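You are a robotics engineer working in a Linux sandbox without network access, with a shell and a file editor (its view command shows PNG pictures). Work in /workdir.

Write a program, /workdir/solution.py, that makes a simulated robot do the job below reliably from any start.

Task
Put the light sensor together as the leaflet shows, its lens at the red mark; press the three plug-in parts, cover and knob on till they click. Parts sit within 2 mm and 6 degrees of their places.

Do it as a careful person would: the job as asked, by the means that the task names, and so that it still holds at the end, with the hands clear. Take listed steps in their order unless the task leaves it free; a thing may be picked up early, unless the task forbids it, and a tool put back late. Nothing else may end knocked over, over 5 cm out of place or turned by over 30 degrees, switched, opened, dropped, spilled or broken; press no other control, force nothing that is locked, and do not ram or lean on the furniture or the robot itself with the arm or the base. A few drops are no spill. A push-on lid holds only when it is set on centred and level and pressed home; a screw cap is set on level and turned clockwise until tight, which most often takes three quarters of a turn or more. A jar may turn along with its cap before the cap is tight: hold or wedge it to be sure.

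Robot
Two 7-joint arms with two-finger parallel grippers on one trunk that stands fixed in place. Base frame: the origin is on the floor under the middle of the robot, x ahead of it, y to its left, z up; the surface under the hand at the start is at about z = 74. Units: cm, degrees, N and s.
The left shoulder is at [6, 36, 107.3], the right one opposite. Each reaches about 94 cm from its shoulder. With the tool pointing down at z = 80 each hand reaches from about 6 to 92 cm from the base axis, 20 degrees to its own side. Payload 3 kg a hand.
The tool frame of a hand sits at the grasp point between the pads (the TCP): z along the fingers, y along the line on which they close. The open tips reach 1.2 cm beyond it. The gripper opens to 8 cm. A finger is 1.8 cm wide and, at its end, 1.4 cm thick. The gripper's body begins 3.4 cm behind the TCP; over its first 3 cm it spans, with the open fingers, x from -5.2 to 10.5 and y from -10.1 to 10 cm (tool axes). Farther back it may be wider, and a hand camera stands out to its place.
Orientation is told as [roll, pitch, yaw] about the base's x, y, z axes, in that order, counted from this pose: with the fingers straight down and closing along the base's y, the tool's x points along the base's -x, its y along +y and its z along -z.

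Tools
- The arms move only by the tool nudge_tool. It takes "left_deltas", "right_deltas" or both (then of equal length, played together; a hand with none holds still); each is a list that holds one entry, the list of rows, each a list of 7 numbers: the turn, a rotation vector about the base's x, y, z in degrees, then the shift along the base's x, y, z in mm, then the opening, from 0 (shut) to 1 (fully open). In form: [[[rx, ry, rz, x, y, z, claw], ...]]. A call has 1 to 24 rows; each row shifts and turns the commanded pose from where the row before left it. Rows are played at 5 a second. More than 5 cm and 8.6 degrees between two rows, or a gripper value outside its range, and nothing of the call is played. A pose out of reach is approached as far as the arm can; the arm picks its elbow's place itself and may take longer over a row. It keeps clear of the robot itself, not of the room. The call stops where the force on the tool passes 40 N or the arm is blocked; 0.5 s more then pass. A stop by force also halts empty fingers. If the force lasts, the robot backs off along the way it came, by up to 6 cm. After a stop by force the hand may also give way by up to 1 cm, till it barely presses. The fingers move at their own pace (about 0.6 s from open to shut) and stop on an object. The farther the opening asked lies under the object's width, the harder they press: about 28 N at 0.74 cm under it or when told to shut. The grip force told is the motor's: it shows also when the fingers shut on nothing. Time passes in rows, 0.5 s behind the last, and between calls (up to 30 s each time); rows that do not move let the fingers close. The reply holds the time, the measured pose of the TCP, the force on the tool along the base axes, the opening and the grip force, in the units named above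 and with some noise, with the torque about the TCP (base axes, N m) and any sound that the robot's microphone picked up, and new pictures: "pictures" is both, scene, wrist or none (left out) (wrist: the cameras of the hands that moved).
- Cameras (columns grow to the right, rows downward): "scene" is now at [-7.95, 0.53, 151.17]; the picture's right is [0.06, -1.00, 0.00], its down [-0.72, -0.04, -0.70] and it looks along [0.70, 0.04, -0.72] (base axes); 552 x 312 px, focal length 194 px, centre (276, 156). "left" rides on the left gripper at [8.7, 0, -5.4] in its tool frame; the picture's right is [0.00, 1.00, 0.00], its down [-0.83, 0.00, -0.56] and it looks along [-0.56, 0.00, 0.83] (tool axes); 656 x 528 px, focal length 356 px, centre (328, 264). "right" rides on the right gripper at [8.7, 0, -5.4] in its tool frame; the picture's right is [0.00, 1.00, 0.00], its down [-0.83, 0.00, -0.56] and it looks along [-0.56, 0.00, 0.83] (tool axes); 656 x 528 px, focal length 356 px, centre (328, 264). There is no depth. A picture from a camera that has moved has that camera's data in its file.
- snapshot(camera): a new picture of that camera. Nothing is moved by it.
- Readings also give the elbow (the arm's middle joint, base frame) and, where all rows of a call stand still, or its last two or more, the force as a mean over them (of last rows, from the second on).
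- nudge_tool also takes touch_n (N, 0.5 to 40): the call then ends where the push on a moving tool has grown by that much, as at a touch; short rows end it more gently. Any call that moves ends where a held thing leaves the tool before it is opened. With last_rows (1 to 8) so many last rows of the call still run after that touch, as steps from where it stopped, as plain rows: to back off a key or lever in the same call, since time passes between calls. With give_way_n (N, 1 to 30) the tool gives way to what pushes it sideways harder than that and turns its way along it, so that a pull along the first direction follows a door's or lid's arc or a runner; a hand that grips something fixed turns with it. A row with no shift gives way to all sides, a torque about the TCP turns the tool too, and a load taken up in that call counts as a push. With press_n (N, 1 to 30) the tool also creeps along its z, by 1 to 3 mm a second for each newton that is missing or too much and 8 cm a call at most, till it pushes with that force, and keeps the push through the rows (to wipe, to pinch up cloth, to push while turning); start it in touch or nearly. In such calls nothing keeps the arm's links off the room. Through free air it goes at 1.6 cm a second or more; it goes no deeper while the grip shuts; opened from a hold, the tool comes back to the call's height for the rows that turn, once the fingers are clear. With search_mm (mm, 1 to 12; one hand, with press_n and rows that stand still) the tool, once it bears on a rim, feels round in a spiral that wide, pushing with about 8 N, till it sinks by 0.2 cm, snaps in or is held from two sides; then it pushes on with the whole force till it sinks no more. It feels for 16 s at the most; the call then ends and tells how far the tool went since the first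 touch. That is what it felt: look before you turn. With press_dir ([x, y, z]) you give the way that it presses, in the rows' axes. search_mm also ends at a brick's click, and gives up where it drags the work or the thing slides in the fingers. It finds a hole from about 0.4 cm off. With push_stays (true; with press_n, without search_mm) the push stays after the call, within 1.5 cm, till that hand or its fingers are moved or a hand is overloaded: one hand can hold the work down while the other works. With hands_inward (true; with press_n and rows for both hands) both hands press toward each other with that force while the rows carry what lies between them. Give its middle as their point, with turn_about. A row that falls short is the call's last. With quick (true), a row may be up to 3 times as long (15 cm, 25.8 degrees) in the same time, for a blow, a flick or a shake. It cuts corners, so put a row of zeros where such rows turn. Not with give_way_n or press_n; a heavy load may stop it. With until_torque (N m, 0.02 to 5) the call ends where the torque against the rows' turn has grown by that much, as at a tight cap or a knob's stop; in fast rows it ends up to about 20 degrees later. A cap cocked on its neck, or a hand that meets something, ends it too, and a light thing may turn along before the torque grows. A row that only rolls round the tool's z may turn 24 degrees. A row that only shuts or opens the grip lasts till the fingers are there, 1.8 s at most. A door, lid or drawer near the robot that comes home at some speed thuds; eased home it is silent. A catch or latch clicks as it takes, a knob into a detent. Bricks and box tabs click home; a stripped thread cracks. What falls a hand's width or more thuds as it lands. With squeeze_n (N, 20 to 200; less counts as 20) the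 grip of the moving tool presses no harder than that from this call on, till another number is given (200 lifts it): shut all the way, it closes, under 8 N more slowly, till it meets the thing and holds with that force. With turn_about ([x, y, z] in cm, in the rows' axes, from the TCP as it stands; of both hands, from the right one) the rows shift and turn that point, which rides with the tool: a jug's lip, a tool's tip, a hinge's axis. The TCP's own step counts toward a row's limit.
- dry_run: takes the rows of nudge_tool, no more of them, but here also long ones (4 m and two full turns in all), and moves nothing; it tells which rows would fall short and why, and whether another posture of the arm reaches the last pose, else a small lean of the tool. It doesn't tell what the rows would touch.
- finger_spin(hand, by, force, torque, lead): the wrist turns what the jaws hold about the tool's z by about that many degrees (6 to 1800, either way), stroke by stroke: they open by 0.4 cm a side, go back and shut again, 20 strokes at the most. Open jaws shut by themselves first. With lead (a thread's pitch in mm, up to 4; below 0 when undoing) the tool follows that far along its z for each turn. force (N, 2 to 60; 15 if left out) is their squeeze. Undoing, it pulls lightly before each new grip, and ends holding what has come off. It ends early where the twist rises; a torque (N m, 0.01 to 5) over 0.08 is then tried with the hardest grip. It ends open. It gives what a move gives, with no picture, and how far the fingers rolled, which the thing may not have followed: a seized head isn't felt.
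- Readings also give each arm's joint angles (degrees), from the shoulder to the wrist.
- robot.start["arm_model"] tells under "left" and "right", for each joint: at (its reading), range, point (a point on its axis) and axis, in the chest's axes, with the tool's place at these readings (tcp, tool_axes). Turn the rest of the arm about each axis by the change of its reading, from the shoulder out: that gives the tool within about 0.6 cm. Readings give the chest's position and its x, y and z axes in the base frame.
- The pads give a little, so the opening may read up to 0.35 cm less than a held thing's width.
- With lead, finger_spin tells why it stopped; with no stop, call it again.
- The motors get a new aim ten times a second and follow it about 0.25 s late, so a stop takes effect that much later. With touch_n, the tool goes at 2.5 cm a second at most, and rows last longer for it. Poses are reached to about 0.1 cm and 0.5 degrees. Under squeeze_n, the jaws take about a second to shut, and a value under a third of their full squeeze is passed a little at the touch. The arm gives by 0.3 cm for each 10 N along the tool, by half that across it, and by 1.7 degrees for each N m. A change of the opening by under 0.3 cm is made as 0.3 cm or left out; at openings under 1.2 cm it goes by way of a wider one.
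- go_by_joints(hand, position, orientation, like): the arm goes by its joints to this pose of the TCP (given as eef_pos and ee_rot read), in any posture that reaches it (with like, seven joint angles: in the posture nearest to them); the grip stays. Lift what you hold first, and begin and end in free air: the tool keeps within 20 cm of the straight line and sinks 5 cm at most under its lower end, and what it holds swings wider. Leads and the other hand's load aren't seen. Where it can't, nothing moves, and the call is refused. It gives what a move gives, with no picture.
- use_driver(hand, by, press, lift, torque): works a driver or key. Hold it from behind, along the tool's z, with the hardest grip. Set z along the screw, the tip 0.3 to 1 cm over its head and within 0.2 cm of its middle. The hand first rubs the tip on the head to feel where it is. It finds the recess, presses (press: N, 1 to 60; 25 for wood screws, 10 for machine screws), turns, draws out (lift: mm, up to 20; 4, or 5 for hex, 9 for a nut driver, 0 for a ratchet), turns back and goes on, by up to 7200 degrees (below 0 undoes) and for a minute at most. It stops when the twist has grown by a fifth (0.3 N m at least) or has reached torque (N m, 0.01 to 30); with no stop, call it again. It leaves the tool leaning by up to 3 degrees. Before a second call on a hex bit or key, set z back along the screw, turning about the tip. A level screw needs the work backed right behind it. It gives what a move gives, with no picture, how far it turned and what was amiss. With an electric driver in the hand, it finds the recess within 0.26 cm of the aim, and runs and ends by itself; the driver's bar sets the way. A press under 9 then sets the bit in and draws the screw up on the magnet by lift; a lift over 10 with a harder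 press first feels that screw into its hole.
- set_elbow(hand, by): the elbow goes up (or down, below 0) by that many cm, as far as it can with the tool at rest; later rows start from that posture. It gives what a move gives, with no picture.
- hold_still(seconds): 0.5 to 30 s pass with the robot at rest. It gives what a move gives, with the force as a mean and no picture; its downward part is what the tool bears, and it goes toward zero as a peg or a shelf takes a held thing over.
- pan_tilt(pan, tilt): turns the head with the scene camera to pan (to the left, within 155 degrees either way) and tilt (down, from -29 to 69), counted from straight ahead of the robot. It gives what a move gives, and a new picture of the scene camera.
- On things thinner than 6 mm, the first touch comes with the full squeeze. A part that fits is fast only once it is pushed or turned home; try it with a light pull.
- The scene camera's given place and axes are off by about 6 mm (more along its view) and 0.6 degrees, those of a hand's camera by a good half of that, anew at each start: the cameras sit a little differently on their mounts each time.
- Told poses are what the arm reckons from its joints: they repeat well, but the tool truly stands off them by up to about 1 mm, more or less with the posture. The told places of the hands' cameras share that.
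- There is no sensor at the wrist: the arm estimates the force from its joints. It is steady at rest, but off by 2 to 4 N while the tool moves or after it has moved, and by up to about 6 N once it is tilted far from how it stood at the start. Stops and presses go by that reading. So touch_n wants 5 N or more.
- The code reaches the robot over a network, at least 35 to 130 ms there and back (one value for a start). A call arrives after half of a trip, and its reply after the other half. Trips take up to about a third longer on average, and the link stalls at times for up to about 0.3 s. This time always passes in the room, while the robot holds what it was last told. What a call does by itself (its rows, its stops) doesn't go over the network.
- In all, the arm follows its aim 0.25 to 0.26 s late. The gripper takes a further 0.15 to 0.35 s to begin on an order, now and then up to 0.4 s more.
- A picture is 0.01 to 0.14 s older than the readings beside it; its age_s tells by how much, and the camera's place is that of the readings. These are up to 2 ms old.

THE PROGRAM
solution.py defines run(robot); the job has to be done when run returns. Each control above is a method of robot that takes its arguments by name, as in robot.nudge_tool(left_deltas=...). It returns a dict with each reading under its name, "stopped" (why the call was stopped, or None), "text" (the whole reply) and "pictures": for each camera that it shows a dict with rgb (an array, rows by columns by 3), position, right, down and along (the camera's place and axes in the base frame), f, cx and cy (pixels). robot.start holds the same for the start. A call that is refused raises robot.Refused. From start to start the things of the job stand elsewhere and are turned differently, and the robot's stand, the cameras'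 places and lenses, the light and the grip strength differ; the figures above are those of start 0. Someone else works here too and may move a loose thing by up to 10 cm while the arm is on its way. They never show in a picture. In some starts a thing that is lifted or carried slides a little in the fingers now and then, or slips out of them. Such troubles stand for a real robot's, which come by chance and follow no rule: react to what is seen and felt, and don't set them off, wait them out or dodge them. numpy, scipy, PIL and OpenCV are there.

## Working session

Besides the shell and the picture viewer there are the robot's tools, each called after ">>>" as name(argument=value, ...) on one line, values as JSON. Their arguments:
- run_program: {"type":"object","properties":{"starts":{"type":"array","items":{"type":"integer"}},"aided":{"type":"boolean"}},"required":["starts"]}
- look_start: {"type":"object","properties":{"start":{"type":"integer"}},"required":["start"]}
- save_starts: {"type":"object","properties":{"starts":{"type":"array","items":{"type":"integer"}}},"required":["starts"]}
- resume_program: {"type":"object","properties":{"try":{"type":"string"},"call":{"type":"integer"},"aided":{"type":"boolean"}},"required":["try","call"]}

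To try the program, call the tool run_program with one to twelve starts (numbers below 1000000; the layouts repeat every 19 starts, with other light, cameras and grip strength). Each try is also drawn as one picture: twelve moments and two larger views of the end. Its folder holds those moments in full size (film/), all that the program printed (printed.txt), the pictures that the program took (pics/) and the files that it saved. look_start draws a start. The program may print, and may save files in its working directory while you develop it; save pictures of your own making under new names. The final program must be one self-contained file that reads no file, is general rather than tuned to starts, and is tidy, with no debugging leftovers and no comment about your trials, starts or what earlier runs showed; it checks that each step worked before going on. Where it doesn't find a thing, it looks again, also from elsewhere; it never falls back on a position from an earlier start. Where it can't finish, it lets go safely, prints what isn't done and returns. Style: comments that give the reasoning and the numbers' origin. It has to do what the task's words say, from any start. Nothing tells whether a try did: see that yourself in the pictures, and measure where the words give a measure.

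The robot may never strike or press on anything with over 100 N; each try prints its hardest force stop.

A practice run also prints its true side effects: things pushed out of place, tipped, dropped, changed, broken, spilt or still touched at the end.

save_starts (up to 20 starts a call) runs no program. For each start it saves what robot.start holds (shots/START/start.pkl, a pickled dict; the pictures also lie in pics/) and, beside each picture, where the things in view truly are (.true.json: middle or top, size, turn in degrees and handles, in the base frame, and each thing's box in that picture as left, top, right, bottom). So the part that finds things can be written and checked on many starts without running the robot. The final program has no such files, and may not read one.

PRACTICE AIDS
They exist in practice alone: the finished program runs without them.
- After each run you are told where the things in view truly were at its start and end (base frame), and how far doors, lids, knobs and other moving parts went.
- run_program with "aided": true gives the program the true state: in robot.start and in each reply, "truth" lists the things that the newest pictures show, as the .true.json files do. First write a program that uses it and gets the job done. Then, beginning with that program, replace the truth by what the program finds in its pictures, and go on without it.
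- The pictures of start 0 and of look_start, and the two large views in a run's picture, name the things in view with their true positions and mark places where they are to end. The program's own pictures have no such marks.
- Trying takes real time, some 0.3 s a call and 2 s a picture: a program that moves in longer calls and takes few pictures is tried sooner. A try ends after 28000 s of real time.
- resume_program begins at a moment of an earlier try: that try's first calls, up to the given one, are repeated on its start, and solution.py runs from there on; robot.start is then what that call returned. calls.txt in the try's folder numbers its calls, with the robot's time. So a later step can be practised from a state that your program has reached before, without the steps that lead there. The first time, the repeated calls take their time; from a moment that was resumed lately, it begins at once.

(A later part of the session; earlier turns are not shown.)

>>> run_program(starts=[85,86,87,88,89,90,91,92,93,94])

```text
start 85: the program ran to its end; ended at 2537 s after 1283 calls; force stops 0; side effects: none; picture: runs/022_start85/film.png
truly, at the start (base frame, cm): lens panel middle [79.1, -0.3, 75.2], turned -178.0 degrees; socket panel middle [63.0, 22.2, 75.7], turned 160.0 degrees; circuit board middle [75.5, 16.4, 76.9], turned 177.0 degrees; relay middle [75.6, 8.5, 75.5], turned -136.0 degrees; blade fuse middle [79.7, 11.3, 75.1], turned -3.0 degrees; terminal plug middle [69.4, -14.9, 75.3], turned 115.0 degrees; sensor cover middle [65.0, -7.3, 76.1], turned 171.0 degrees; trimmer knob middle [73.9, 4.9, 75.4], turned -87.0 degrees; yellow cloth middle [61.6, -43.0, 75.7], its own corners [[71.7, -40.4, 74.8], [69.6, -48.5, 74.1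], [56.4, -46.5, 74.1], [56.7, -32.9, 74.1]], 29% lying open; grey t-shirt middle [65.7, 51.7, 78.4], its own corners (two of the hem, then the upper outer ends) [[66.6, 42.3, 74.4], [63.8, 52.7, 74.2], [78.6, 43.6, 75.2], [59.8, 44.8, 74.1]], the middle of its top edge [69.0, 62.7, 74.4], 12% lying open; sensor base middle [69.0, 4.0, 76.7], turned -90.0 degrees; sensor kit board middle [69.0, 4.0, 75.1], turned -90.0 degrees
truly, at the end (base frame, cm): lens panel middle [65.2, 37.3, 74.4], turned 92.0 degrees; circuit board middle [68.9, 3.9, 77.7], turned -90.0 degrees; sensor cover middle [64.9, -7.3, 76.1], turned 171.0 degrees; grey t-shirt middle [65.8, 51.7, 78.3], its own corners (two of the hem, then the upper outer ends) [[66.6, 42.2, 74.4], [63.8, 52.7, 74.2], [78.8, 43.9, 75.2], [59.8, 44.7, 74.1]], the middle of its top edge [69.0, 62.8, 74.4], 12% lying open; yellow cloth middle [61.6, -43.0, 75.7], its own corners [[71.7, -40.4, 74.8], [69.6, -48.5, 74.1], [56.4, -46.5, 74.1], [56.7, -32.9, 74.1]], 29% lying open; folded grey t-shirt middle [50.4, 78.1, 76.9], turned -89.0 degrees; folded grey t-shirt middle [50.9, 78.7, 75.0], turned -91.0 degrees
 in its place, with a click
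fuse: in its place, with a click
plug: the plug isn't where it was thought to be
plug: in its place, with a click
lens panel: stopped in row 8 (left hand): the held thing left the tool; the commanded pose is now the measured one
lens panel: the lens panel isn't where it was thought to be
lens panel: the lens panel can't be taken from where it lies
lens panel: the lens panel can't be taken from where it lies
lens panel: the lens panel can't be taken from where it lies
lens panel: the lens panel can't be taken from where it lies
lens panel: the lens panel can't be taken from where it lies
lens panel: the lens panel can't be taken from where it lies
lens panel: the lens panel can't be taken from where it lies
lens panel: the lens panel can't be taken from where it lies
lens panel: the lens panel can't be taken from where it lies
lens panel: the lens panel can't be taken from where it lies
lens panel: the lens panel can't be taken from where it lies
lens panel: the lens panel can't be taken from where it lies
lens panel: the lens panel can't be taken from where it lies
lens panel: the lens panel can't be taken from where it lies
lens panel: the lens panel can't be taken from where it lies
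lens panel: the lens panel can't be taken from where it lies
lens panel: the lens panel can't be taken from where it lies
lens panel: the lens panel can't be taken from where it lies
lens panel: the lens panel can't be taken from where it lies
lens panel: the lens panel can't be taken from where it lies
lens panel: the lens panel can't be taken from where it lies
lens panel: the lens panel can't be taken from where it lies
lens panel: the lens panel can't be taken from where it lies
lens panel: the lens panel can't be taken from where it lies
lens panel: the lens panel can't be taken from where it lies
lens panel: the lens panel can't be taken from where it lies
lens panel: the lens panel can't be taken from where it lies
lens panel: the lens panel can't be taken from where it lies
lens panel: the lens panel can't be taken from where it lies
lens panel: the lens panel can't be taken from where it lies
lens panel: the lens panel can't be taken from where it lies
lens panel: the lens panel can't be taken from where it lies
lens panel: the lens panel can't be taken from where it lies
lens panel: the lens panel can't be taken from where it lies
lens panel: the lens panel can't be taken from where it lies
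Not done: lens panel, socket panel, cover, knob

start 86: the program ran to its end; ended at 1116 s after 662 calls; force stops 0; side effects: none; picture: runs/022_start86/film.png
truly, at the start (base frame, cm): lens panel middle [70.5, 6.6, 75.2], turned 84.0 degrees; socket panel middle [61.1, 4.9, 75.7], turned 53.0 degrees; circuit board middle [73.6, -6.9, 76.9], turned -87.0 degrees; relay middle [62.6, 8.6, 75.5], turned -60.0 degrees; blade fuse middle [66.5, -16.1, 75.1], turned -77.0 degrees; terminal plug middle [71.4, -17.7, 75.3], turned -89.0 degrees; sensor cover middle [60.6, -23.0, 76.1], turned 96.0 degrees; trimmer knob middle [74.6, 1.5, 75.4], turned 168.0 degrees; sensor base middle [64.0, -6.0, 76.7], turned -90.0 degrees; sensor kit board middle [64.0, -6.0, 75.1], turned -90.0 degrees; grey t-shirt middle [60.7, 41.7, 78.4], its own corners (two of the hem, then the upper outer ends) [[61.6, 32.3, 74.4], [58.8, 42.7, 74.2], [73.6, 33.6, 75.2], [54.8, 34.8, 74.1]], the middle of its top edge [64.0, 52.7, 74.4], 12% lying open; sensor leaflet middle [90.9, 1.8, 87.3], turned -93.0 degrees
truly, at the end (base frame, cm): lens panel middle [64.1, -0.7, 76.8], turned -90.0 degrees; circuit board middle [64.1, -6.1, 77.7], turned -90.0 degrees; sensor cover middle [64.1, -6.0, 77.6], turned 90.0 degrees; trimmer knob middle [64.1, -6.1, 79.7], turned 108.0 degrees; grey t-shirt middle [60.7, 41.7, 78.4], its own corners (two of the hem, then the upper outer ends) [[61.6, 32.3, 74.4], [58.8, 42.7, 74.2], [73.6, 33.6, 75.2], [54.8, 34.8, 74.1]], the middle of its top edge [64.0, 52.7, 74.4], 12% lying open; yellow cloth middle [56.6, -53.0, 75.7], its own corners [[66.7, -50.4, 74.8], [64.6, -58.5, 74.1], [51.4, -56.5, 74.1], [51.7, -42.9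, 74.1]], 29% lying open; folded grey t-shirt middle [45.4, 68.1, 76.9], turned -89.0 degrees; folded grey t-shirt middle [45.9, 68.7, 75.0], turned -91.0 degrees
board: in its place
relay: in its place, with a click
fuse: in its place, with a click
plug: in its place, with a click
lens panel: in its place
socket panel: in its place
cover: in its place, with a click
knob: in its place, with a click

start 87: the program ran to its end; ended at 1313 s after 769 calls; force stops 0; side effects: none; picture: runs/022_start87/film.png
truly, at the start (base frame, cm): lens panel middle [74.3, 16.6, 75.2], turned 7.0 degrees; socket panel middle [78.1, 14.3, 75.7], turned -2.0 degrees; circuit board middle [65.3, 12.1, 76.9], turned -161.0 degrees; relay middle [74.2, 3.1, 75.5], turned -21.0 degrees; blade fuse middle [78.5, -22.8, 75.1], turned 37.0 degrees; terminal plug middle [78.3, -2.7, 75.3], turned 2.0 degrees; sensor cover middle [64.3, -21.2, 76.1], turned -103.0 degrees; trimmer knob middle [78.4, -14.1, 75.4], turned -177.0 degrees; grey t-shirt middle [65.7, 46.7, 78.4], its own corners (two of the hem, then the upper outer ends) [[66.6, 37.3, 74.4], [63.8, 47.7, 74.2], [78.6, 38.6, 75.2], [59.8, 39.8, 74.1]], the middle of its top edge [69.0, 57.7, 74.4], 12% lying open; sensor base middle [69.0, -1.0, 76.7], turned -90.0 degrees; sensor kit board middle [69.0, -1.0, 75.1], turned -90.0 degrees; yellow cloth middle [61.6, -48.0, 75.7], its own corners [[71.7, -45.4, 74.8], [69.6, -53.5, 74.1], [56.4, -51.5, 74.1], [56.7, -37.9, 74.1]], 29% lying open
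truly, at the end (base frame, cm): socket panel middle [69.1, -6.6, 76.8], turned -90.0 degrees; sensor cover middle [69.1, -1.0, 77.6], turned -90.0 degrees; grey t-shirt middle [65.7, 46.7, 78.4], its own corners (two of the hem, then the upper outer ends) [[66.6, 37.3, 74.4], [63.8, 47.7, 74.2], [78.6, 38.6, 75.2], [59.8, 39.8, 74.1]], the middle of its top edge [69.0, 57.7, 74.4], 12% lying open; yellow cloth middle [61.6, -48.0, 75.7], its own corners [[71.7, -45.4, 74.8], [69.6, -53.5, 74.1], [56.4, -51.5, 74.1], [56.7, -37.9, 74.1]], 29% lying open; folded grey t-shirt middle [50.4, 73.1, 76.9], turned -89.0 degrees; folded grey t-shirt middle [50.9, 73.7, 75.0], turned -91.0 degrees
board: in its place
relay: in its place, with a click
fuse: in its place, with a click
plug: the right arm can't reach there
plug: the right arm can't reach there
plug: in its place, with a click
lens panel: in its place
socket panel: in its place
cover: in its place, with a click
knob: in its place, with a click

start 88: the program ran to its end; ended at 1245 s after 710 calls; force stops 0; side effects: none; picture: runs/022_start88/film.png
truly, at the start (base frame, cm): lens panel middle [76.7, 10.0, 75.2], turned 60.0 degrees; socket panel middle [65.0, 23.8, 76.5], turned -90.0 degrees; circuit board middle [75.0, 18.3, 77.6], turned -144.0 degrees; relay middle [67.0, 13.7, 75.5], turned 3.0 degrees; blade fuse middle [75.5, -2.3, 75.1], turned 138.0 degrees; terminal plug middle [81.7, -4.2, 74.5], turned -30.0 degrees; sensor cover middle [64.8, -15.9, 76.1], turned -146.0 degrees; trimmer knob middle [71.8, -6.3, 75.4], turned 124.0 degrees; sensor base middle [69.0, 4.0, 76.7], turned -90.0 degrees; grey t-shirt middle [65.7, 51.7, 78.4], its own corners (two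 of the hem, then the upper outer ends) [[66.6, 42.3, 74.4], [63.8, 52.7, 74.2], [78.6, 43.6, 75.2], [59.8, 44.8, 74.1]], the middle of its top edge [69.0, 62.7, 74.4], 12% lying open; sensor kit board middle [69.0, 4.0, 75.1], turned -90.0 degrees; yellow cloth middle [61.6, -43.0, 75.7], its own corners [[71.7, -40.4, 74.8], [69.6, -48.5, 74.1], [56.4, -46.5, 74.1], [56.7, -32.9, 74.1]], 29% lying open; sensor leaflet middle [94.3, 7.0, 87.3], turned -92.0 degrees
truly, at the end (base frame, cm): lens panel middle [69.0, 9.4, 76.8], turned -90.0 degrees; socket panel middle [69.1, -1.6, 76.8], turned -90.0 degrees; circuit board middle [69.1, 4.0, 77.7], turned -90.0 degrees; relay middle [69.1, 6.5, 77.0], turned 90.0 degrees; blade fuse middle [69.1, 2.5, 76.8], turned -90.0 degrees; terminal plug middle [69.1, 0.7, 76.9], turned 90.0 degrees; sensor cover middle [69.1, 4.0, 77.6], turned -90.0 degrees; trimmer knob middle [69.1, 4.0, 79.7], turned -107.0 degrees; grey t-shirt middle [65.7, 51.7, 78.4], its own corners (two of the hem, then the upper outer ends) [[66.6, 42.3, 74.4], [63.8, 52.7, 74.2], [78.6, 43.6, 75.2], [59.8, 44.8, 74.1]], the middle of its top edge [69.0, 62.7, 74.4], 12% lying open; yellow cloth middle [61.6, -43.0, 75.7], its own corners [[71.7, -40.4, 74.8], [69.6, -48.5, 74.1], [56.4, -46.5, 74.1], [56.7, -32.9, 74.1]], 29% lying open; folded grey t-shirt middle [50.4, 78.1, 76.9], turned -89.0 degrees; folded grey t-shirt middle [50.9, 78.7, 75.0], turned -91.0 degrees
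board: in its place
relay: in its place, with a click
fuse: the fuse has moved
fuse: the fuse isn't where it was thought to be
fuse: in its place, with a click
plug: in its place, with a click
lens panel: in its place
socket panel: in its place
cover: in its place, with a click
knob: in its place, with a click

start 89: the program ran to its end; ended at 1042 s after 606 calls; force stops 0; side effects: none; picture: runs/022_start89/film.png
truly, at the start (base frame, cm): lens panel middle [78.5, 19.9, 76.5], turned -90.0 degrees; socket panel middle [71.1, 12.6, 75.7], turned -50.0 degrees; circuit board middle [78.5, 11.5, 77.7], turned -90.0 degrees; relay middle [81.1, -17.1, 75.5], turned -87.0 degrees; blade fuse middle [84.5, 8.3, 75.1], turned -16.0 degrees; terminal plug middle [76.1, -20.4, 75.3], turned -70.0 degrees; sensor cover middle [72.6, -14.0, 76.1], turned -15.0 degrees; trimmer knob middle [79.8, -5.8, 75.4], turned -124.0 degrees; grey t-shirt middle [70.7, 46.7, 78.4], its own corners (two of the hem, then the upper outer ends) [[71.6, 37.3, 74.4], [68.8, 47.8, 74.2], [83.6, 38.7, 75.2], [64.7, 39.8, 74.1]], the middle of its top edge [73.9, 57.8, 74.4], 12% lying open; sensor base middle [74.0, -1.0, 76.7], turned -90.0 degrees; sensor kit board middle [74.0, -1.0, 75.1], turned -90.0 degrees
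truly, at the end (base frame, cm): socket panel middle [74.1, -6.6, 76.8], turned -90.0 degrees; circuit board middle [74.1, -0.9, 77.7], turned -90.0 degrees; relay middle [74.1, 1.5, 77.0], turned 90.0 degrees; blade fuse middle [74.1, -2.5, 76.8], turned 90.0 degrees; sensor cover middle [74.1, -0.9, 77.6], turned 90.0 degrees; trimmer knob middle [74.1, -0.9, 79.7], turned -140.0 degrees; grey t-shirt middle [70.7, 46.7, 78.4], its own corners (two of the hem, then the upper outer ends) [[71.6, 37.3, 74.4], [68.8, 47.8, 74.2], [83.6, 38.7, 75.2], [64.7, 39.8, 74.1]], the middle of its top edge [73.9, 57.8, 74.4], 12% lying open; yellow cloth middle [66.6, -47.9, 75.7], its own corners [[76.7, -45.4, 74.8], [74.6, -53.4, 74.1], [61.4, -51.5, 74.1], [61.7, -37.9, 74.1]], 29% lying open; folded grey t-shirt middle [55.3, 73.1, 76.9], turned -89.0 degrees; folded grey t-shirt middle [55.9, 73.8, 75.0], turned -91.0 degrees
board: in its place
relay: in its place, with a click
fuse: in its place, with a click
plug: in its place, with a click
lens panel: in its place
socket panel: the left arm can't reach there
socket panel: in its place
cover: in its place, with a click
knob: in its place, with a click

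start 90: the program ran to its end; ended at 1200 s after 731 calls; force stops 0; side effects: none; picture: runs/022_start90/film.png
truly, at the start (base frame, cm): lens panel middle [70.4, -2.2, 75.2], turned -140.0 degrees; socket panel middle [65.1, 13.8, 75.7], turned 23.0 degrees; circuit board middle [72.7, 14.5, 77.3], turned 174.0 degrees; relay middle [74.8, -11.9, 75.5], turned -142.0 degrees; blade fuse middle [69.6, -13.7, 75.1], turned -164.0 degrees; terminal plug middle [73.0, -15.5, 75.3], turned -79.0 degrees; sensor cover middle [59.6, -21.9, 76.1], turned -176.0 degrees; trimmer knob middle [69.7, 6.9, 75.4], turned 101.0 degrees; sensor base middle [64.0, -1.0, 76.7], turned -90.0 degrees; sensor kit board middle [64.0, -1.0, 75.1], turned -90.0 degrees; yellow cloth middle [56.6, -47.9, 75.7], its own corners [[66.7, -45.4, 74.8], [64.6, -53.4, 74.1], [51.4, -51.5, 74.1], [51.7, -37.9, 74.1]], 29% lying open; grey t-shirt middle [60.7, 46.7, 78.4], its own corners (two of the hem, then the upper outer ends) [[61.6, 37.3, 74.4], [58.8, 47.8, 74.2], [73.6, 38.7, 75.2], [54.7, 39.8, 74.1]], the middle of its top edge [63.9, 57.8, 74.4], 12% lying open; sensor leaflet middle [88.9, 1.1, 87.3], turned -92.0 degrees
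truly, at the end (base frame, cm): socket panel middle [64.1, -6.7, 76.8], turned -90.0 degrees; sensor cover middle [64.1, -1.0, 77.6], turned -90.0 degrees; trimmer knob middle [64.1, -1.0, 79.7], turned 108.0 degrees; grey t-shirt middle [60.7, 46.7, 78.4], its own corners (two of the hem, then the upper outer ends) [[61.6, 37.3, 74.4], [58.8, 47.8, 74.2], [73.6, 38.7, 75.2], [54.7, 39.8, 74.1]], the middle of its top edge [63.9, 57.8, 74.4], 12% lying open; yellow cloth middle [56.6, -47.9, 75.7], its own corners [[66.7, -45.4, 74.8], [64.6, -53.4, 74.1], [51.4, -51.5, 74.1], [51.7, -37.9, 74.1]], 29% lying open; folded grey t-shirt middle [45.3, 73.1, 76.9], turned -89.0 degrees; folded grey t-shirt middle [45.9, 73.8, 75.0], turned -91.0 degrees
board: in its place
relay: in its place, with a click
fuse: in its place, with a click
plug: in its place, with a click
lens panel: in its place
socket panel: in its place
cover: in its place, with a click
knob: in its place, with a click

start 91: the program ran to its end; ended at 1202 s after 725 calls; force stops 0; side effects: none; picture: runs/022_start91/film.png
truly, at the start (base frame, cm): lens panel middle [79.7, -0.1, 75.2], turned -176.0 degrees; socket panel middle [65.0, 23.8, 76.5], turned -90.0 degrees; circuit board middle [68.2, 16.4, 76.9], turned 1.0 degrees; relay middle [82.0, 13.7, 74.7], turned -77.0 degrees; blade fuse middle [79.2, -5.2, 75.1], turned -80.0 degrees; terminal plug middle [79.7, 5.0, 75.3], turned -8.0 degrees; sensor cover middle [65.4, -12.1, 76.1], turned -116.0 degrees; trimmer knob middle [63.8, 11.3, 75.4], turned -166.0 degrees; yellow cloth middle [61.6, -42.9, 75.7], its own corners [[71.7, -40.4, 74.8], [69.6, -48.4, 74.1], [56.4, -46.5, 74.1], [56.7, -32.9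, 74.1]], 29% lying open; sensor base middle [69.0, 4.0, 76.7], turned -90.0 degrees; sensor kit board middle [69.0, 4.0, 75.1], turned -90.0 degrees; grey t-shirt middle [65.7, 51.7, 78.4], its own corners (two of the hem, then the upper outer ends) [[66.5, 42.3, 74.4], [63.8, 52.8, 74.2], [78.6, 43.7, 75.2], [59.7, 44.8, 74.1]], the middle of its top edge [68.9, 62.8, 74.4], 12% lying open
truly, at the end (base frame, cm): lens panel middle [69.1, 9.4, 76.8], turned -90.0 degrees; circuit board middle [69.1, 4.1, 77.7], turned -90.0 degrees; sensor cover middle [69.1, 4.1, 77.6], turned -90.0 degrees; trimmer knob middle [69.1, 4.1, 79.7], turned 112.0 degrees; grey t-shirt middle [65.7, 51.7, 78.4], its own corners (two of the hem, then the upper outer ends) [[66.5, 42.3, 74.4], [63.8, 52.8, 74.2], [78.6, 43.7, 75.2], [59.7, 44.8, 74.1]], the middle of its top edge [68.9, 62.8, 74.4], 12% lying open; yellow cloth middle [61.6, -42.9, 75.7], its own corners [[71.7, -40.4, 74.8], [69.6, -48.4, 74.1], [56.4, -46.5, 74.1], [56.7, -32.9, 74.1]], 29% lying open; folded grey t-shirt middle [50.3, 78.1, 76.9], turned -89.0 degrees; folded grey t-shirt middle [50.9, 78.8, 75.0], turned -91.0 degrees
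board: in its place
relay: in its place, with a click
fuse: in its place, with a click
plug: in its place, with a click
lens panel: in its place
socket panel: in its place
cover: in its place, with a click
knob: in its place, with a click

start 92: the program ran to its end; ended at 1251 s after 727 calls; force stops 0; side effects: none; picture: runs/022_start92/film.png
truly, at the start (base frame, cm): lens panel middle [63.7, 6.3, 75.2], turned 3.0 degrees; socket panel middle [79.4, 14.7, 75.7], turned -18.0 degrees; circuit board middle [73.5, 16.5, 77.7], turned -90.0 degrees; relay middle [66.6, -6.9, 75.5], turned 104.0 degrees; blade fuse middle [73.8, -2.8, 75.1], turned 52.0 degrees; terminal plug middle [81.2, 0.8, 74.9], turned 16.0 degrees; sensor cover middle [65.9, -16.6, 76.1], turned 71.0 degrees; trimmer knob middle [75.2, 9.1, 75.4], turned -73.0 degrees; sensor base middle [69.0, 4.0, 76.7], turned -90.0 degrees; sensor kit board middle [69.0, 4.0, 75.1], turned -90.0 degrees; yellow cloth middle [61.6, -42.9, 75.7], its own corners [[71.7, -40.4, 74.8], [69.6, -48.4, 74.1], [56.4, -46.5, 74.1], [56.7, -32.9, 74.1]], 29% lying open; grey t-shirt middle [65.7, 51.7, 78.4], its own corners (two of the hem, then the upper outer ends) [[66.5, 42.3, 74.4], [63.8, 52.8, 74.2], [78.6, 43.7, 75.2], [59.7, 44.8, 74.1]], the middle of its top edge [68.9, 62.8, 74.4], 12% lying open
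truly, at the end (base frame, cm): socket panel middle [69.1, -1.6, 76.8], turned -91.0 degrees; sensor cover middle [69.1, 4.0, 77.6], turned 90.0 degrees; trimmer knob middle [69.1, 4.0, 79.7], turned -126.0 degrees; grey t-shirt middle [65.7, 51.7, 78.4], its own corners (two of the hem, then the upper outer ends) [[66.5, 42.3, 74.4], [63.8, 52.8, 74.2], [78.6, 43.7, 75.2], [59.7, 44.8, 74.1]], the middle of its top edge [68.9, 62.8, 74.4], 12% lying open; yellow cloth middle [61.6, -42.9, 75.7], its own corners [[71.7, -40.4, 74.8], [69.6, -48.4, 74.1], [56.4, -46.5, 74.1], [56.7, -32.9, 74.1]], 29% lying open; folded grey t-shirt middle [50.3, 78.1, 76.9], turned -89.0 degrees; folded grey t-shirt middle [50.9, 78.8, 75.0], turned -91.0 degrees
board: in its place
relay: in its place, with a click
fuse: the fuse has moved
fuse: the fuse isn't where it was thought to be
fuse: in its place, with a click
plug: in its place, with a click
lens panel: in its place
socket panel: the socket panel has turned in the fingers
socket panel: in its place
cover: in its place, with a click
knob: in its place, with a click

start 93: the program ran to its end; ended at 1151 s after 672 calls; force stops 0; side effects: none; picture: runs/022_start93/film.png
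truly, at the start (base frame, cm): lens panel middle [73.9, 8.3, 75.2], turned -178.0 degrees; socket panel middle [71.5, -3.4, 75.7], turned -61.0 degrees; circuit board middle [65.3, 16.6, 77.4], turned -117.0 degrees; relay middle [71.2, -6.8, 75.5], turned 127.0 degrees; blade fuse middle [73.3, -14.2, 75.1], turned 177.0 degrees; terminal plug middle [76.3, -12.8, 74.5], turned -160.0 degrees; sensor cover middle [59.9, -9.9, 76.1], turned -129.0 degrees; trimmer knob middle [58.8, 22.5, 75.4], turned 11.0 degrees; sensor base middle [64.0, 4.0, 76.7], turned -90.0 degrees; sensor kit board middle [64.0, 4.0, 75.1], turned -90.0 degrees; grey t-shirt middle [60.7, 51.7, 78.4], its own corners (two of the hem, then the upper outer ends) [[61.5, 42.3, 74.4], [58.8, 52.8, 74.2], [73.6, 43.7, 75.2], [54.7, 44.8, 74.1]], the middle of its top edge [63.9, 62.8, 74.4], 12% lying open; yellow cloth middle [56.6, -42.9, 75.7], its own corners [[66.7, -40.4, 74.8], [64.6, -48.4, 74.1], [51.4, -46.5, 74.1], [51.7, -32.9, 74.1]], 29% lying open; sensor leaflet middle [89.9, 8.3, 87.3], turned -93.0 degrees
truly, at the end (base frame, cm): socket panel middle [64.1, -1.7, 76.8], turned -90.0 degrees; sensor cover middle [64.1, 4.0, 77.6], turned -90.0 degrees; trimmer knob middle [64.1, 4.0, 79.7], turned -55.0 degrees; grey t-shirt middle [60.7, 51.7, 78.4], its own corners (two of the hem, then the upper outer ends) [[61.5, 42.3, 74.4], [58.8, 52.8, 74.2], [73.6, 43.7, 75.2], [54.7, 44.8, 74.1]], the middle of its top edge [63.9, 62.8, 74.4], 12% lying open; yellow cloth middle [56.6, -42.9, 75.7], its own corners [[66.7, -40.4, 74.8], [64.6, -48.4, 74.1], [51.4, -46.5, 74.1], [51.7, -32.9, 74.1]], 29% lying open; folded grey t-shirt middle [45.3, 78.1, 76.9], turned -89.0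 degrees; folded grey t-shirt middle [45.9, 78.8, 75.0], turned -91.0 degrees
board: in its place
relay: in its place, with a click
fuse: in its place, with a click
plug: in its place, with a click
lens panel: in its place
socket panel: in its place
cover: in its place, with a click
knob: in its place, with a click

start 94: the program ran to its end; ended at 1288 s after 732 calls; force stops 0; side effects: none; picture: runs/022_start94/film.png
truly, at the start (base frame, cm): lens panel middle [62.1, 15.9, 75.2], turned 32.0 degrees; socket panel middle [78.6, 19.7, 75.0], turned -177.0 degrees; circuit board middle [68.5, 11.5, 77.7], turned -90.0 degrees; relay middle [71.9, 0.4, 75.5], turned -47.0 degrees; blade fuse middle [72.1, -15.5, 75.1], turned -78.0 degrees; terminal plug middle [68.4, -9.1, 75.3], turned -11.0 degrees; sensor cover middle [59.1, -19.5, 76.1], turned 94.0 degrees; trimmer knob middle [61.8, 7.9, 75.4], turned 169.0 degrees; sensor base middle [64.0, -1.0, 76.7], turned -90.0 degrees; sensor kit board middle [64.0, -1.0, 75.1], turned -90.0 degrees; yellow cloth middle [56.6, -47.9, 75.7], its own corners [[66.7, -45.4, 74.8], [64.6, -53.4, 74.1], [51.4, -51.5, 74.1], [51.7, -37.9, 74.1]], 29% lying open; grey t-shirt middle [60.7, 46.7, 78.4], its own corners (two of the hem, then the upper outer ends) [[61.6, 37.3, 74.4], [58.8, 47.8, 74.2], [73.6, 38.7, 75.2], [54.7, 39.8, 74.1]], the middle of its top edge [63.9, 57.8, 74.4], 12% lying open; sensor leaflet middle [90.6, 3.5, 87.3], turned -87.0 degrees
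truly, at the end (base frame, cm): lens panel middle [64.1, 4.4, 76.8], turned -90.0 degrees; circuit board middle [64.1, -0.9, 77.7], turned -90.0 degrees; sensor cover middle [64.1, -0.9, 77.6], turned 90.0 degrees; trimmer knob middle [64.1, -0.9, 79.7], turned -163.0 degrees; grey t-shirt middle [60.7, 46.7, 78.4], its own corners (two of the hem, then the upper outer ends) [[61.6, 37.3, 74.4], [58.8, 47.8, 74.2], [73.6, 38.7, 75.2], [54.7, 39.8, 74.1]], the middle of its top edge [63.9, 57.8, 74.4], 12% lying open; yellow cloth middle [56.6, -47.9, 75.7], its own corners [[66.7, -45.4, 74.8], [64.6, -53.4, 74.1], [51.4, -51.5, 74.1], [51.7, -37.9, 74.1]], 29% lying open; folded grey t-shirt middle [45.3, 73.1, 76.9], turned -89.0 degrees; folded grey t-shirt middle [45.9, 73.8, 75.0], turned -91.0 degrees
board: in its place
relay: in its place, with a click
fuse: in its place, with a click
plug: in its place, with a click
lens panel: in its place
socket panel: in its place
cover: in its place, with a click
knob: in its place, with a click
```

View /workdir/runs/022_start85/film.png

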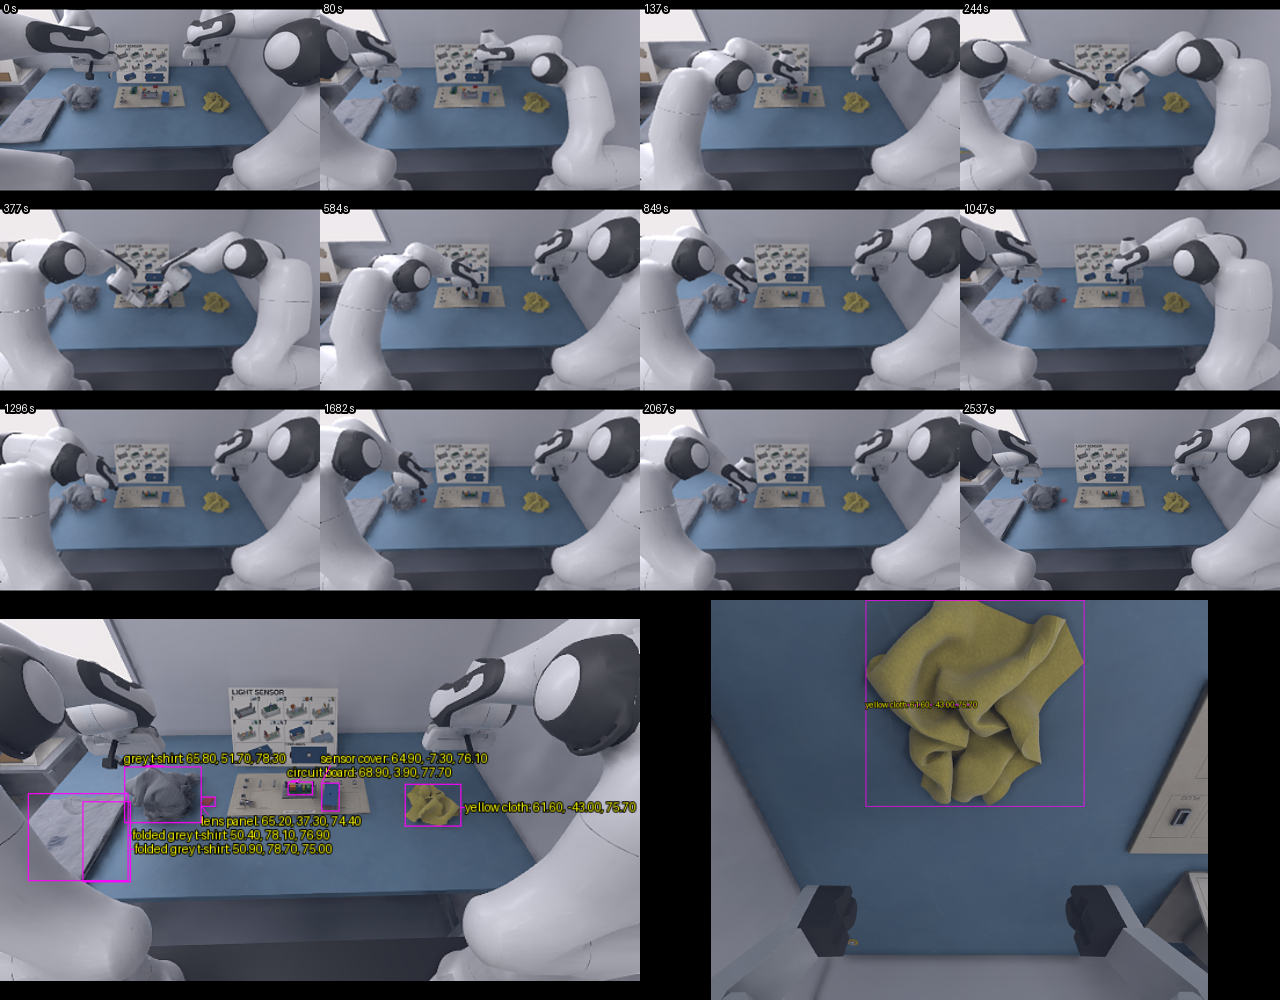

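```bash
cd /workdir && head -12 runs/022_start85/printed.txt; grep -n "left the tool" runs/022_start85/calls.txt | head; head -3 runs/022_start85/calls.txt | cut -c1-300; ls runs/022_start85/pics | wc -l; cat dev/p.py; wc -l src/*.py
```

```text
board: in its place
relay: in its place, with a click
fuse: in its place, with a click
plug: the plug isn't where it was thought to be
plug: in its place, with a click
lens panel: stopped in row 8 (left hand): the held thing left the tool; the commanded pose is now the measured one
lens panel: the lens panel isn't where it was thought to be
lens panel: the lens panel can't be taken from where it lies
lens panel: the lens panel can't be taken from where it lies
lens panel: the lens panel can't be taken from where it lies
lens panel: the lens panel can't be taken from where it lies
lens panel: the lens panel can't be taken from where it lies
1 0.4 s dry_run
2 2.9 s nudge_tool
3 3.1 s dry_run
666
# p.py RUN n n n : the program's own pictures side by side
import sys, glob, cv2, numpy as np
ims=[]
for n in sys.argv[2:]:
    f=glob.glob(f'/workdir/runs/{sys.argv[1]}/pics/{int(n):03d}_*.png')[0]; im=cv2.resize(cv2.imread(f),(525,422),interpolation=cv2.INTER_AREA)
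    im=(255*(im/255)**.8).astype(np.uint8); cv2.putText(im,f.split('/')[-1][:-4],(5,20),0,.7,(0,0,255),2); ims.append(im)
while len(ims)%3 and len(ims)>3: ims.append(ims[0]*0)
cv2.imwrite('/workdir/dev/o.png',np.vstack([np.hstack(ims[i:i+3]) for i in range(0,len(ims),3)]))
    22 src/00_head.py
   190 src/10_geometry.py
   107 src/20_shapes.py
    34 src/25_hand.py
    67 src/28_colour.py
   290 src/30_view.py
   226 src/32_find.py
   105 src/40_arms.py
    79 src/42_relief.py
   120 src/44_grasps.py
   230 src/46_plan.py
   131 src/50_rig.py
   202 src/55_kit.py
   205 src/60_hands.py
   402 src/70_work.py
  2410 total
```

```bash
cd /workdir && cat src/70_work.py
```

```text
# --------------------------------------------------------------------------
# The work
# --------------------------------------------------------------------------

CLICKING = (*SOCKETS, "cover", "knob")
# Where fingertips press a part home (in its own axes), the line they close on, and their opening.
# The fuse is pressed off its middle, clear of the taller trimmer; the cover on both sides of the shaft.
PRESSES = {"board": ((0, 0, 4.2), X, 0), "relay": ((0, 0, 2.3), X, 0), "fuse": ((0, -0.3, 1.9), X, 0),
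           "plug": ((0, 0, 2.1), X, 0), **dict.fromkeys(PANELS, ((0, 0, 3.46), Y, 0)),
           "cover": ((0, 0, 2.67), Y, 3.0), "knob": ((0, 0, 1.3), X, 0)}
MOST_ROUTE_COST = 5.5  # about that of two fingertip holds in a tight spot; beyond it a part is better laid out first
MOST_STEPS = 50        # for one part; without troubles it takes three to seven


class Assembler(Hands):
    def __init__(self, rig, kit):
        super().__init__(rig, kit)
        self.views, self.resting, self.trying = [], None, None
        self.clicked, self.pressed, self.moved = set(), Counter(), Counter()

    # ---- finding

    def loose(self):
        return [name for name in MAIN_STUFF if name not in self.kit.seated]

    def look_around(self):
        """Finds everything afresh. A part under another only shows once that one is known, hence two rounds."""
        views = self.survey()
        self.kit.calibrate(views)
        for name in filter(self.kit.places.__contains__, self.loose()):
            if not self.kit.search(name, views).settle(self.kit.places[name], reaches=(1, 0.7)).likely():
                del self.kit.places[name]
        for name in 2 * self.loose():
            if name not in self.kit.places:
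                self.kit.find(name, views)

    def hunt(self, name):
        """Looks over the whole kit for a part, then closely into the base and round the parts that might hide it."""
        self.look_around()
        for shape, place in [(SHAPES["base"], self.kit.base)] + [
                (SHAPES[other], self.kit.places[other]) for other in self.loose() if other in self.kit.places]:
            if name in self.kit.places or self.kit.find(name, self.close_ups(shape, place, 3)):
                return
        self.kit.ruled_out.clear()
        raise Trouble(f"the {name} isn't seen")

    def examine(self, name):
        """Close pictures of a part, wherever it is now; they also show whether its neighbours have stayed."""
        if name not in self.kit.places:
            self.hunt(name)
        spot = self.kit.middle(name)
        self.views = self.close_ups(SHAPES[name], self.kit.places[name], 4 if name in PANELS else 3)
        if not self.kit.refit(name, self.views) and not self.kit.find(name, self.views):
            self.kit.ruled_out.append((name, spot))
        if name not in self.kit.places or np.linalg.norm(self.kit.middle(name) - spot) > 3:
            raise Trouble(f"the {name} isn't where it was thought to be")
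        for other in self.loose():
            if other != name and other in self.kit.places and self.kit.has_gone(other, self.views):
                self.kit.find(other, self.views)

    def check_hold(self):
        """Measures how the part sits in the fingers now."""
        name, hand, grasp = self.kit.held
        view = self.look(hand)
        if self.rig.opening(hand) < SHUT:
            self.lay_below_hand()
            raise Trouble(f"the {name} has slipped out of the {hand} hand")
        grasp["vague"] |= not self.grips(hand, grasp)
        if not grasp["vague"]:
            self.kit.held = Held(name, hand, self.kit.measure_hold(name, grasp, view))

    def grips(self, hand, grasp):
        """The pads give, so the opening may read up to 0.35 cm under the width."""
        least = 0 if grasp["vague"] else grasp["width"] - 0.45
        return max(least, SHUT) <= self.rig.opening(hand) < grasp["width"] + 0.15

    def lay_below_hand(self):
        """The held part has been let go or lost: it will be looked for straight below."""
        name, hand, grasp = self.kit.held
        place = self.tool(hand) @ inverse(grasp["tool"])
        lift = Room(self.kit, self.kit.bodies()).coarse.lift(apply(place, SHAPES[name].corners), 0)
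        self.kit.places[name], self.kit.held = shifted(place, lift * Z), None
        self.kit.ruled_out.clear()

    # ---- picking up, handing over, putting down

    def pick(self, name, hand, grasp):
        self.take_turn(hand)
        self.trying = hand, grasp["way"]
        self.rig.asked[hand] = min(grasp["width"] + 2 * grasp["gap"] + 2, FULL_OPENING)
        self.travel(hand, backed(self.kit.places[name] @ grasp["tool"], APPROACH))
        view = self.look(hand)
        before, search = self.kit.places[name], self.kit.search(name, [view], expected=True)
        fit = search.settle(before, firmness(0.1, 3), (3, 2, 1, 0.7))
        hidden = fit.seen < 0.3 * SHAPES[name].radius ** 2
        if not hidden and ((fit.colour < 0.1 and fit.outline < 0.6)
                           or np.linalg.norm(apply(fit.place - before, SHAPES[name].middle)) > 0.2):
            raise Trouble(f"the {name} has moved")
        search = self.kit.search(name, self.views + [view])
        fit = search.settle(before, firmness(0.1, 3), (1, 0.7))
        place = self.kit.places[name] = self.kit.rested(name, search, fit.place)
        self.rig.grip(hand, grasp["width"] + 2 * grasp["gap"])
        self.slide_onto(hand, name, place, grasp)
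        self.close_on(hand, name, place, grasp)
        self.resting = self.kit.places.pop(name)
        self.kit.offered.discard(name)
        (lift,) = self.lifts(self.tool(hand)[None], grasp["width"], self.load(hand))
        self.line(hand, shifted(self.tool(hand), Z * np.clip(lift, 2, 5)), 0.5)
        self.check_hold()

    def slide_onto(self, hand, name, place, grasp):
        """Lines the open fingers up just short of the part and feels forward to the grasp."""
        goal = place @ grasp["tool"]
        clear = TIP + 0.3 - apply(inverse(grasp["tool"]), SHAPES[name].corners)[:, 2].min()
        self.exactly(hand, backed(goal, min(clear, APPROACH)))
        ahead = goal[:3, 2] * ((goal - self.tool(hand))[:3, 3] @ goal[:3, 2])
        left = self.rig.probe(hand, ahead, TOUCH, 0.15)
        if left > 0.2:
            self.line(hand, backed(goal, APPROACH), 1)
            raise Trouble(f"the fingers met something {left:.1f} cm short of the {name}")

    def close_on(self, hand, name, place, grasp):
        grasp = grasp.copy()
        grasp["tool"] = inverse(place) @ self.tool(hand)
        self.rig.grip(hand, 0)
        if not self.grips(hand, grasp):
            self.let_go(hand, grasp)
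            raise Trouble(f"the fingers didn't close on the {name} as planned")
        self.kit.held = Held(name, hand, grasp)

    def let_go(self, hand, grasp):
        """Opens no wider than there is room for, and draws the fingers back along themselves."""
        self.rig.grip(hand, max(grasp["width"], self.rig.opening(hand)) + 2 * grasp["gap"])
        self.line(hand, backed(self.tool(hand), APPROACH), 0.7)

    def hand_over(self, route):
        name, giver, _ = self.kit.held
        taker, take = other_hand(giver), route.final.copy()
        self.trying, take["gap"] = (taker, take["way"]), HANDOVER_GAP
        self.travel(giver, route.meeting @ self.kit.held.grasp["tool"])
        self.check_hold()
        give = self.kit.held.grasp
        give["gap"], place = HANDOVER_GAP, self.tool(giver) @ inverse(give["tool"])
        if give["vague"] or fingers_apart(np.array([give]), np.array([take]), SWEEP_SKIN)[0] < 0.03:
            self.trying = None
            raise Trouble(f"the {name} has slid in the {giver} hand")
        # The taker comes in from its own side and judges the part by pictures of its own, a few cm apart.
        stage = backed(place @ take["tool"], 6)
        self.rig.asked[taker] = min(take["width"] + 3, FULL_OPENING)
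        try:
            self.travel(taker, shifted(stage, 14 * side_of(taker)))
            views = []
            for tool in (stage @ pose(3 * Y), stage @ pose(-3 * Y), stage @ pose(3.5 * Z)):
                self.line(taker, tool, 2)
                views.append(self.look(taker))
            search = self.kit.search(name, views, expected=True)
            fit = search.by_edges([place, shifted(place, -0.3 * Z), search.polish(place, 0.3).place], 4)
            if fit.outline < CLEAR_OUTLINE:
                raise Trouble(f"the {taker} hand doesn't see the {name}")
            self.rig.grip(taker, take["width"] + 2 * take["gap"])
            self.slide_onto(taker, name, fit.place, take)
            self.close_on(taker, name, fit.place, take)
        except Trouble:
            self.withdraw(taker)
            raise
        self.resting = None
        self.let_go(giver, give)
        self.withdraw(giver)
        self.check_hold()

    def withdraw(self, hand):
        """Away from the other hand, and to rest."""
        if not self.rests(hand):
            self.line(hand, backed(self.tool(hand), 2))
            self.get_away(hand, [14 * side_of(hand), 10 * side_of(hand) + 8 * Z])
        self.park(hand)

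    def free_spot(self, name, near):
        """Flat ground with room all round, on the near side of the kit."""
        relief = Room(self.kit, self.kit.obstacles(name)).coarse
        flat = cv2.morphologyEx(relief.heights, cv2.MORPH_GRADIENT, np.ones((3, 3), np.uint8)) < 0.05
        room = cv2.distanceTransform(flat.astype(np.uint8), cv2.DIST_L2, 5) * relief.cell
        spots = np.stack([*(np.indices(room.shape) * relief.cell + relief.corner[:, None, None]), relief.heights], -1)
        x, y, z = np.moveaxis(spots - self.kit.tray[:3, 3], -1, 0)
        worth = np.minimum(room, SHAPES[name].radius + 3) - 0.03 * np.linalg.norm(spots - near, axis=-1)
        worth[(x < -18) | (x > 2) | (np.abs(y) > 20) | (z > 0.1)] = -np.inf
        return spots[np.unravel_index(worth.argmax(), worth.shape)]

    def put_down(self):
        """Sets the held part on a free spot, as it lay before or else with the fingers straight down."""
        name, hand, grasp = self.kit.held
        self.take_turn(hand)
        spot = self.free_spot(name, self.tool(hand)[:3, 3])
        axes = DOWN if self.resting is None else self.resting[:3, :3] @ grasp["tool"][:3, :3]
        middle = apply(inverse(grasp["tool"]), SHAPES[name].middle)
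        tools = np.array([pose(spot, turn(Z, yaw) @ axes) @ pose(-middle) for yaw in range(0, 360, 30)])
        tools[:, 2, 3] += self.lifts(tools, grasp["width"], self.load(hand))
        goal = tools[self.planner.postures(hand, tools, self.rig.joints(hand))[1].argmin()]
        self.travel(hand, goal)
        self.rig.probe(hand, (spot[2] - goal[2, 3]) * Z, TOUCH, 0.15)
        self.lay_below_hand()
        self.moved[name] += 1
        self.kit.offered.discard(name)
        grasp["gap"] = 0.6
        self.let_go(hand, grasp)

    # ---- seating

    def aim(self, final, height):
        """The tool's pose that has the held part so high above its seat."""
        name, _, grasp = self.kit.held
        if grasp["vague"]:
            raise Trouble(f"the {name} has turned in the fingers")
        return self.kit.seat(name) @ pose(height * Z, TWINS[name][final["twin"]]) @ grasp["tool"]

    def height(self):
        name, hand, grasp = self.kit.held
        return (inverse(self.kit.seat(name)) @ self.tool(hand) @ inverse(grasp["tool"]))[2, 3]

    def insert(self, final):
        name, hand, _ = self.kit.held
        entry, short, clicks = ENTRY[name], final["short"], self.rig.clicks
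        self.take_turn(hand)
        self.trying = hand, final["way"]
        self.kit.offered.add(name)
        self.travel(hand, self.aim(final, max(entry, 3) + 1))
        self.check_hold()
        for attempt in range(3):
            self.exactly(hand, self.aim(final, entry + 0.3))
            self.check_hold()
            self.exactly(hand, self.aim(final, entry + 0.2))
            self.rig.probe(hand, -Z * (self.height() - short + 0.15), TOUCH + 2)
            if self.height() > entry - 0.2 and attempt:
                self.rig.play(hand, np.zeros((2, 6)), press_n=8, press_dir=[0, 0, -1], search_mm=3)
                self.rig.probe(hand, 0.1 * Z, TOUCH)
            if self.height() < entry - 0.2:
                break
        else:
            self.line(hand, self.aim(final, entry + 1), 0.5)
            raise Trouble(f"the {name} doesn't go in")
        if name in CLICKING and short < 0.1 and (self.rig.clicks > clicks or self.rig.push(hand, self.height())):
            self.clicked.add(name)
        grasp = self.kit.held.grasp
        grasp["gap"] = final["gap"]
        self.kit.places[name], self.kit.held = self.kit.seat(name) @ pose(axes=TWINS[name][final["twin"]]), None
        self.let_go(hand, grasp)

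    def press_home(self, name):
        spot, closing, opening = PRESSES[name]
        seat, high = self.kit.seat(name), max(self.kit.miss(name)[1], 0)
        tools = backed(np.array([seat @ pose(spot, tool_axes(-Z, s * closing)) for s in SIGNS]), TIP + high + 0.5)
        costs = np.array([self.planner.postures(hand, tools, self.rig.joints(hand))[1] + self.rests(hand)
                          for hand in HANDS])
        k, way = np.unravel_index(costs.argmin(), costs.shape)
        hand, tool = HANDS[k], tools[way]
        self.take_turn(hand)
        self.rig.asked[hand] = opening
        self.travel(hand, shifted(tool, 2 * Z))
        self.look(hand)
        self.exactly(hand, tool)
        if name not in CLICKING:
            self.rig.probe(hand, -Z * (high + 1.5), 2 * TOUCH)
        elif self.rig.push(hand, high + 0.5):
            self.clicked.add(name)
        self.pressed[name] += 1
        self.line(hand, shifted(tool, 2 * Z), 1)

    # ---- deciding

    def holds(self, name, grasps=None):
        place = self.kit.places[name]
        return self.planner.picks(name, place, all_grasps(name) if grasps is None else grasps, self.kit.obstacles(name))

    def lay_out(self, name, holds):
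        """Takes a part up to move it to a free spot, by a pinch at any angle if no grasp on its faces is good."""
        pinched = self.holds(name, pinches(name, self.kit.places[name]))
        options = [(grasp["cost"] + 1.5 * grasp["vague"], hand, grasp) for choice in (holds, pinched)
                   for hand, grasps in choice.items() for grasp in np.sort(grasps, order="cost")[:1]]
        if options:
            self.pick(name, *min(options, key=lambda option: option[0])[1:])
            self.put_down()
        return bool(options)

    def neighbours(self, name):
        """The loose parts near one, nearest first, each with its distance from it and whether it lies on top."""
        points, found = apply(self.kit.places[name], skin(SHAPES[name], 0.3)), []
        for other in set(self.loose()) & set(self.kit.places) - {name}:
            shape, place = SHAPES[other], self.kit.places[other]
            distance = shape.distance(apply(inverse(place), points)).min()
            above = shape.hides(apply(inverse(place), points), apply(inverse(place), points.mean(0) + 100 * Z))
            found.append((distance, other, above.mean() > 0.1))
        return sorted(found)

    def fetch(self, name):
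        """Takes a part up for its seat. If that would go badly, it or what is in the way is moved aside first."""
        neighbours = self.neighbours(name)
        blockers = [other for _, other, on_top in neighbours if on_top and self.moved[other] < 2]
        if not blockers:
            holds = self.holds(name)
            route = self.planner.route(name, holds, self.kit.obstacles(name))
            if route and route.cost < MOST_ROUTE_COST + 2 * self.moved[name]:
                return self.pick(name, route.hand, route.grasp)
            if self.lay_out(name, holds):
                return
            blockers = [other for distance, other, _ in neighbours if distance < 6]
        for other in sorted(blockers, key=self.moved.__getitem__):
            self.examine(other)
            if self.lay_out(other, self.holds(other)):
                return
        raise Trouble(f"the {name} can't be taken from where it lies")

    def carry_on(self):
        name, hand, grasp = self.kit.held
        grasps = np.array([grasp])
        grasps["cost"] = np.minimum(grip_cost(name, grasps)[0], 4)
        route = self.planner.route(name, {hand: grasps}, self.kit.obstacles())
        if route is None:
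            self.planner.failures[hand, grasp["way"]] += 1
            self.put_down()
        elif route.meeting is None:
            self.insert(route.final)
        else:
            self.hand_over(route)

    def attend(self, name):
        """Looks at a part that no hand holds, and then counts it seated, presses it home or fetches it."""
        self.examine(name)
        aside, high, angle = self.kit.miss(name)
        # The task allows 0.2 cm and 6 degrees; without a click to go by, some of that is kept for the pictures' error.
        share = 1 if name in self.clicked else 0.7
        home = max(aside / 0.2, high / 0.2, angle / 6) < share
        if home and (name not in CLICKING or name in self.clicked or self.pressed[name] > 1):
            self.kit.seated.append(name)
            print(f"{name}: in its place" + (", with a click" if name in self.clicked else ""))
        elif aside < 0.25 and high < ENTRY[name] - 0.1 and angle < 8 and self.pressed[name] < 3:
            self.press_home(name)
        else:
            self.pressed[name] = 0
            self.clicked.discard(name)
            self.fetch(name)

    def install(self, name):
        """Takes step after step toward seating a part, each by what was last seen; tells whether it is seated."""
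        self.planner.failures.clear()
        troubles = 0
        for _ in range(MOST_STEPS):
            try:
                self.trying, held = None, self.kit.held
                if not self.kit.calibrated or (troubles >= 3 and not held):
                    troubles = 0
                    self.look_around()
                elif not held:
                    self.attend(name)
                elif held.name != name or held.grasp["vague"] or troubles >= 2:
                    self.put_down()
                else:
                    self.carry_on()
                troubles = 0
            except Trouble as trouble:
                print(f"{name}: {trouble}")
                troubles += 1
                self.planner.failures[self.trying] += 4 if isinstance(trouble, OutOfReach) else 1
                with contextlib.suppress(Trouble):
                    if self.kit.held:
                        self.check_hold()
            if name in self.kit.seated:
                return True
        return False

    def stand_clear(self):
        with contextlib.suppress(Trouble):
            if self.kit.held:
                self.put_down()
        for hand in sorted(HANDS, key=self.rests):
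            with contextlib.suppress(Trouble):
                self.park(hand)


def first_sight(rig):
    """The kit board's rough place, from the pictures at the start or else from others with the head turned."""
    views = [View(rig.now, source) for source in rig.now["pictures"]]
    for pan in (25, -25, 0):
        score, tray = find_tray(views)
        if score > 0.3:
            return tray
        rig.call("pan_tilt", pan=pan, tilt=50)
        views.append(View(rig.now, "scene"))


def run(robot):
    rig = Rig(robot)
    tray = first_sight(rig)
    if tray is None:
        print("Not done: the kit isn't seen, so nothing was put together.")
        return
    work = Assembler(rig, Kit(tray))
    done = list(itertools.takewhile(work.install, SEATS))
    work.stand_clear()
    if len(done) < len(SEATS):
        print("Not done:", ", ".join(list(SEATS)[len(done):]))
```

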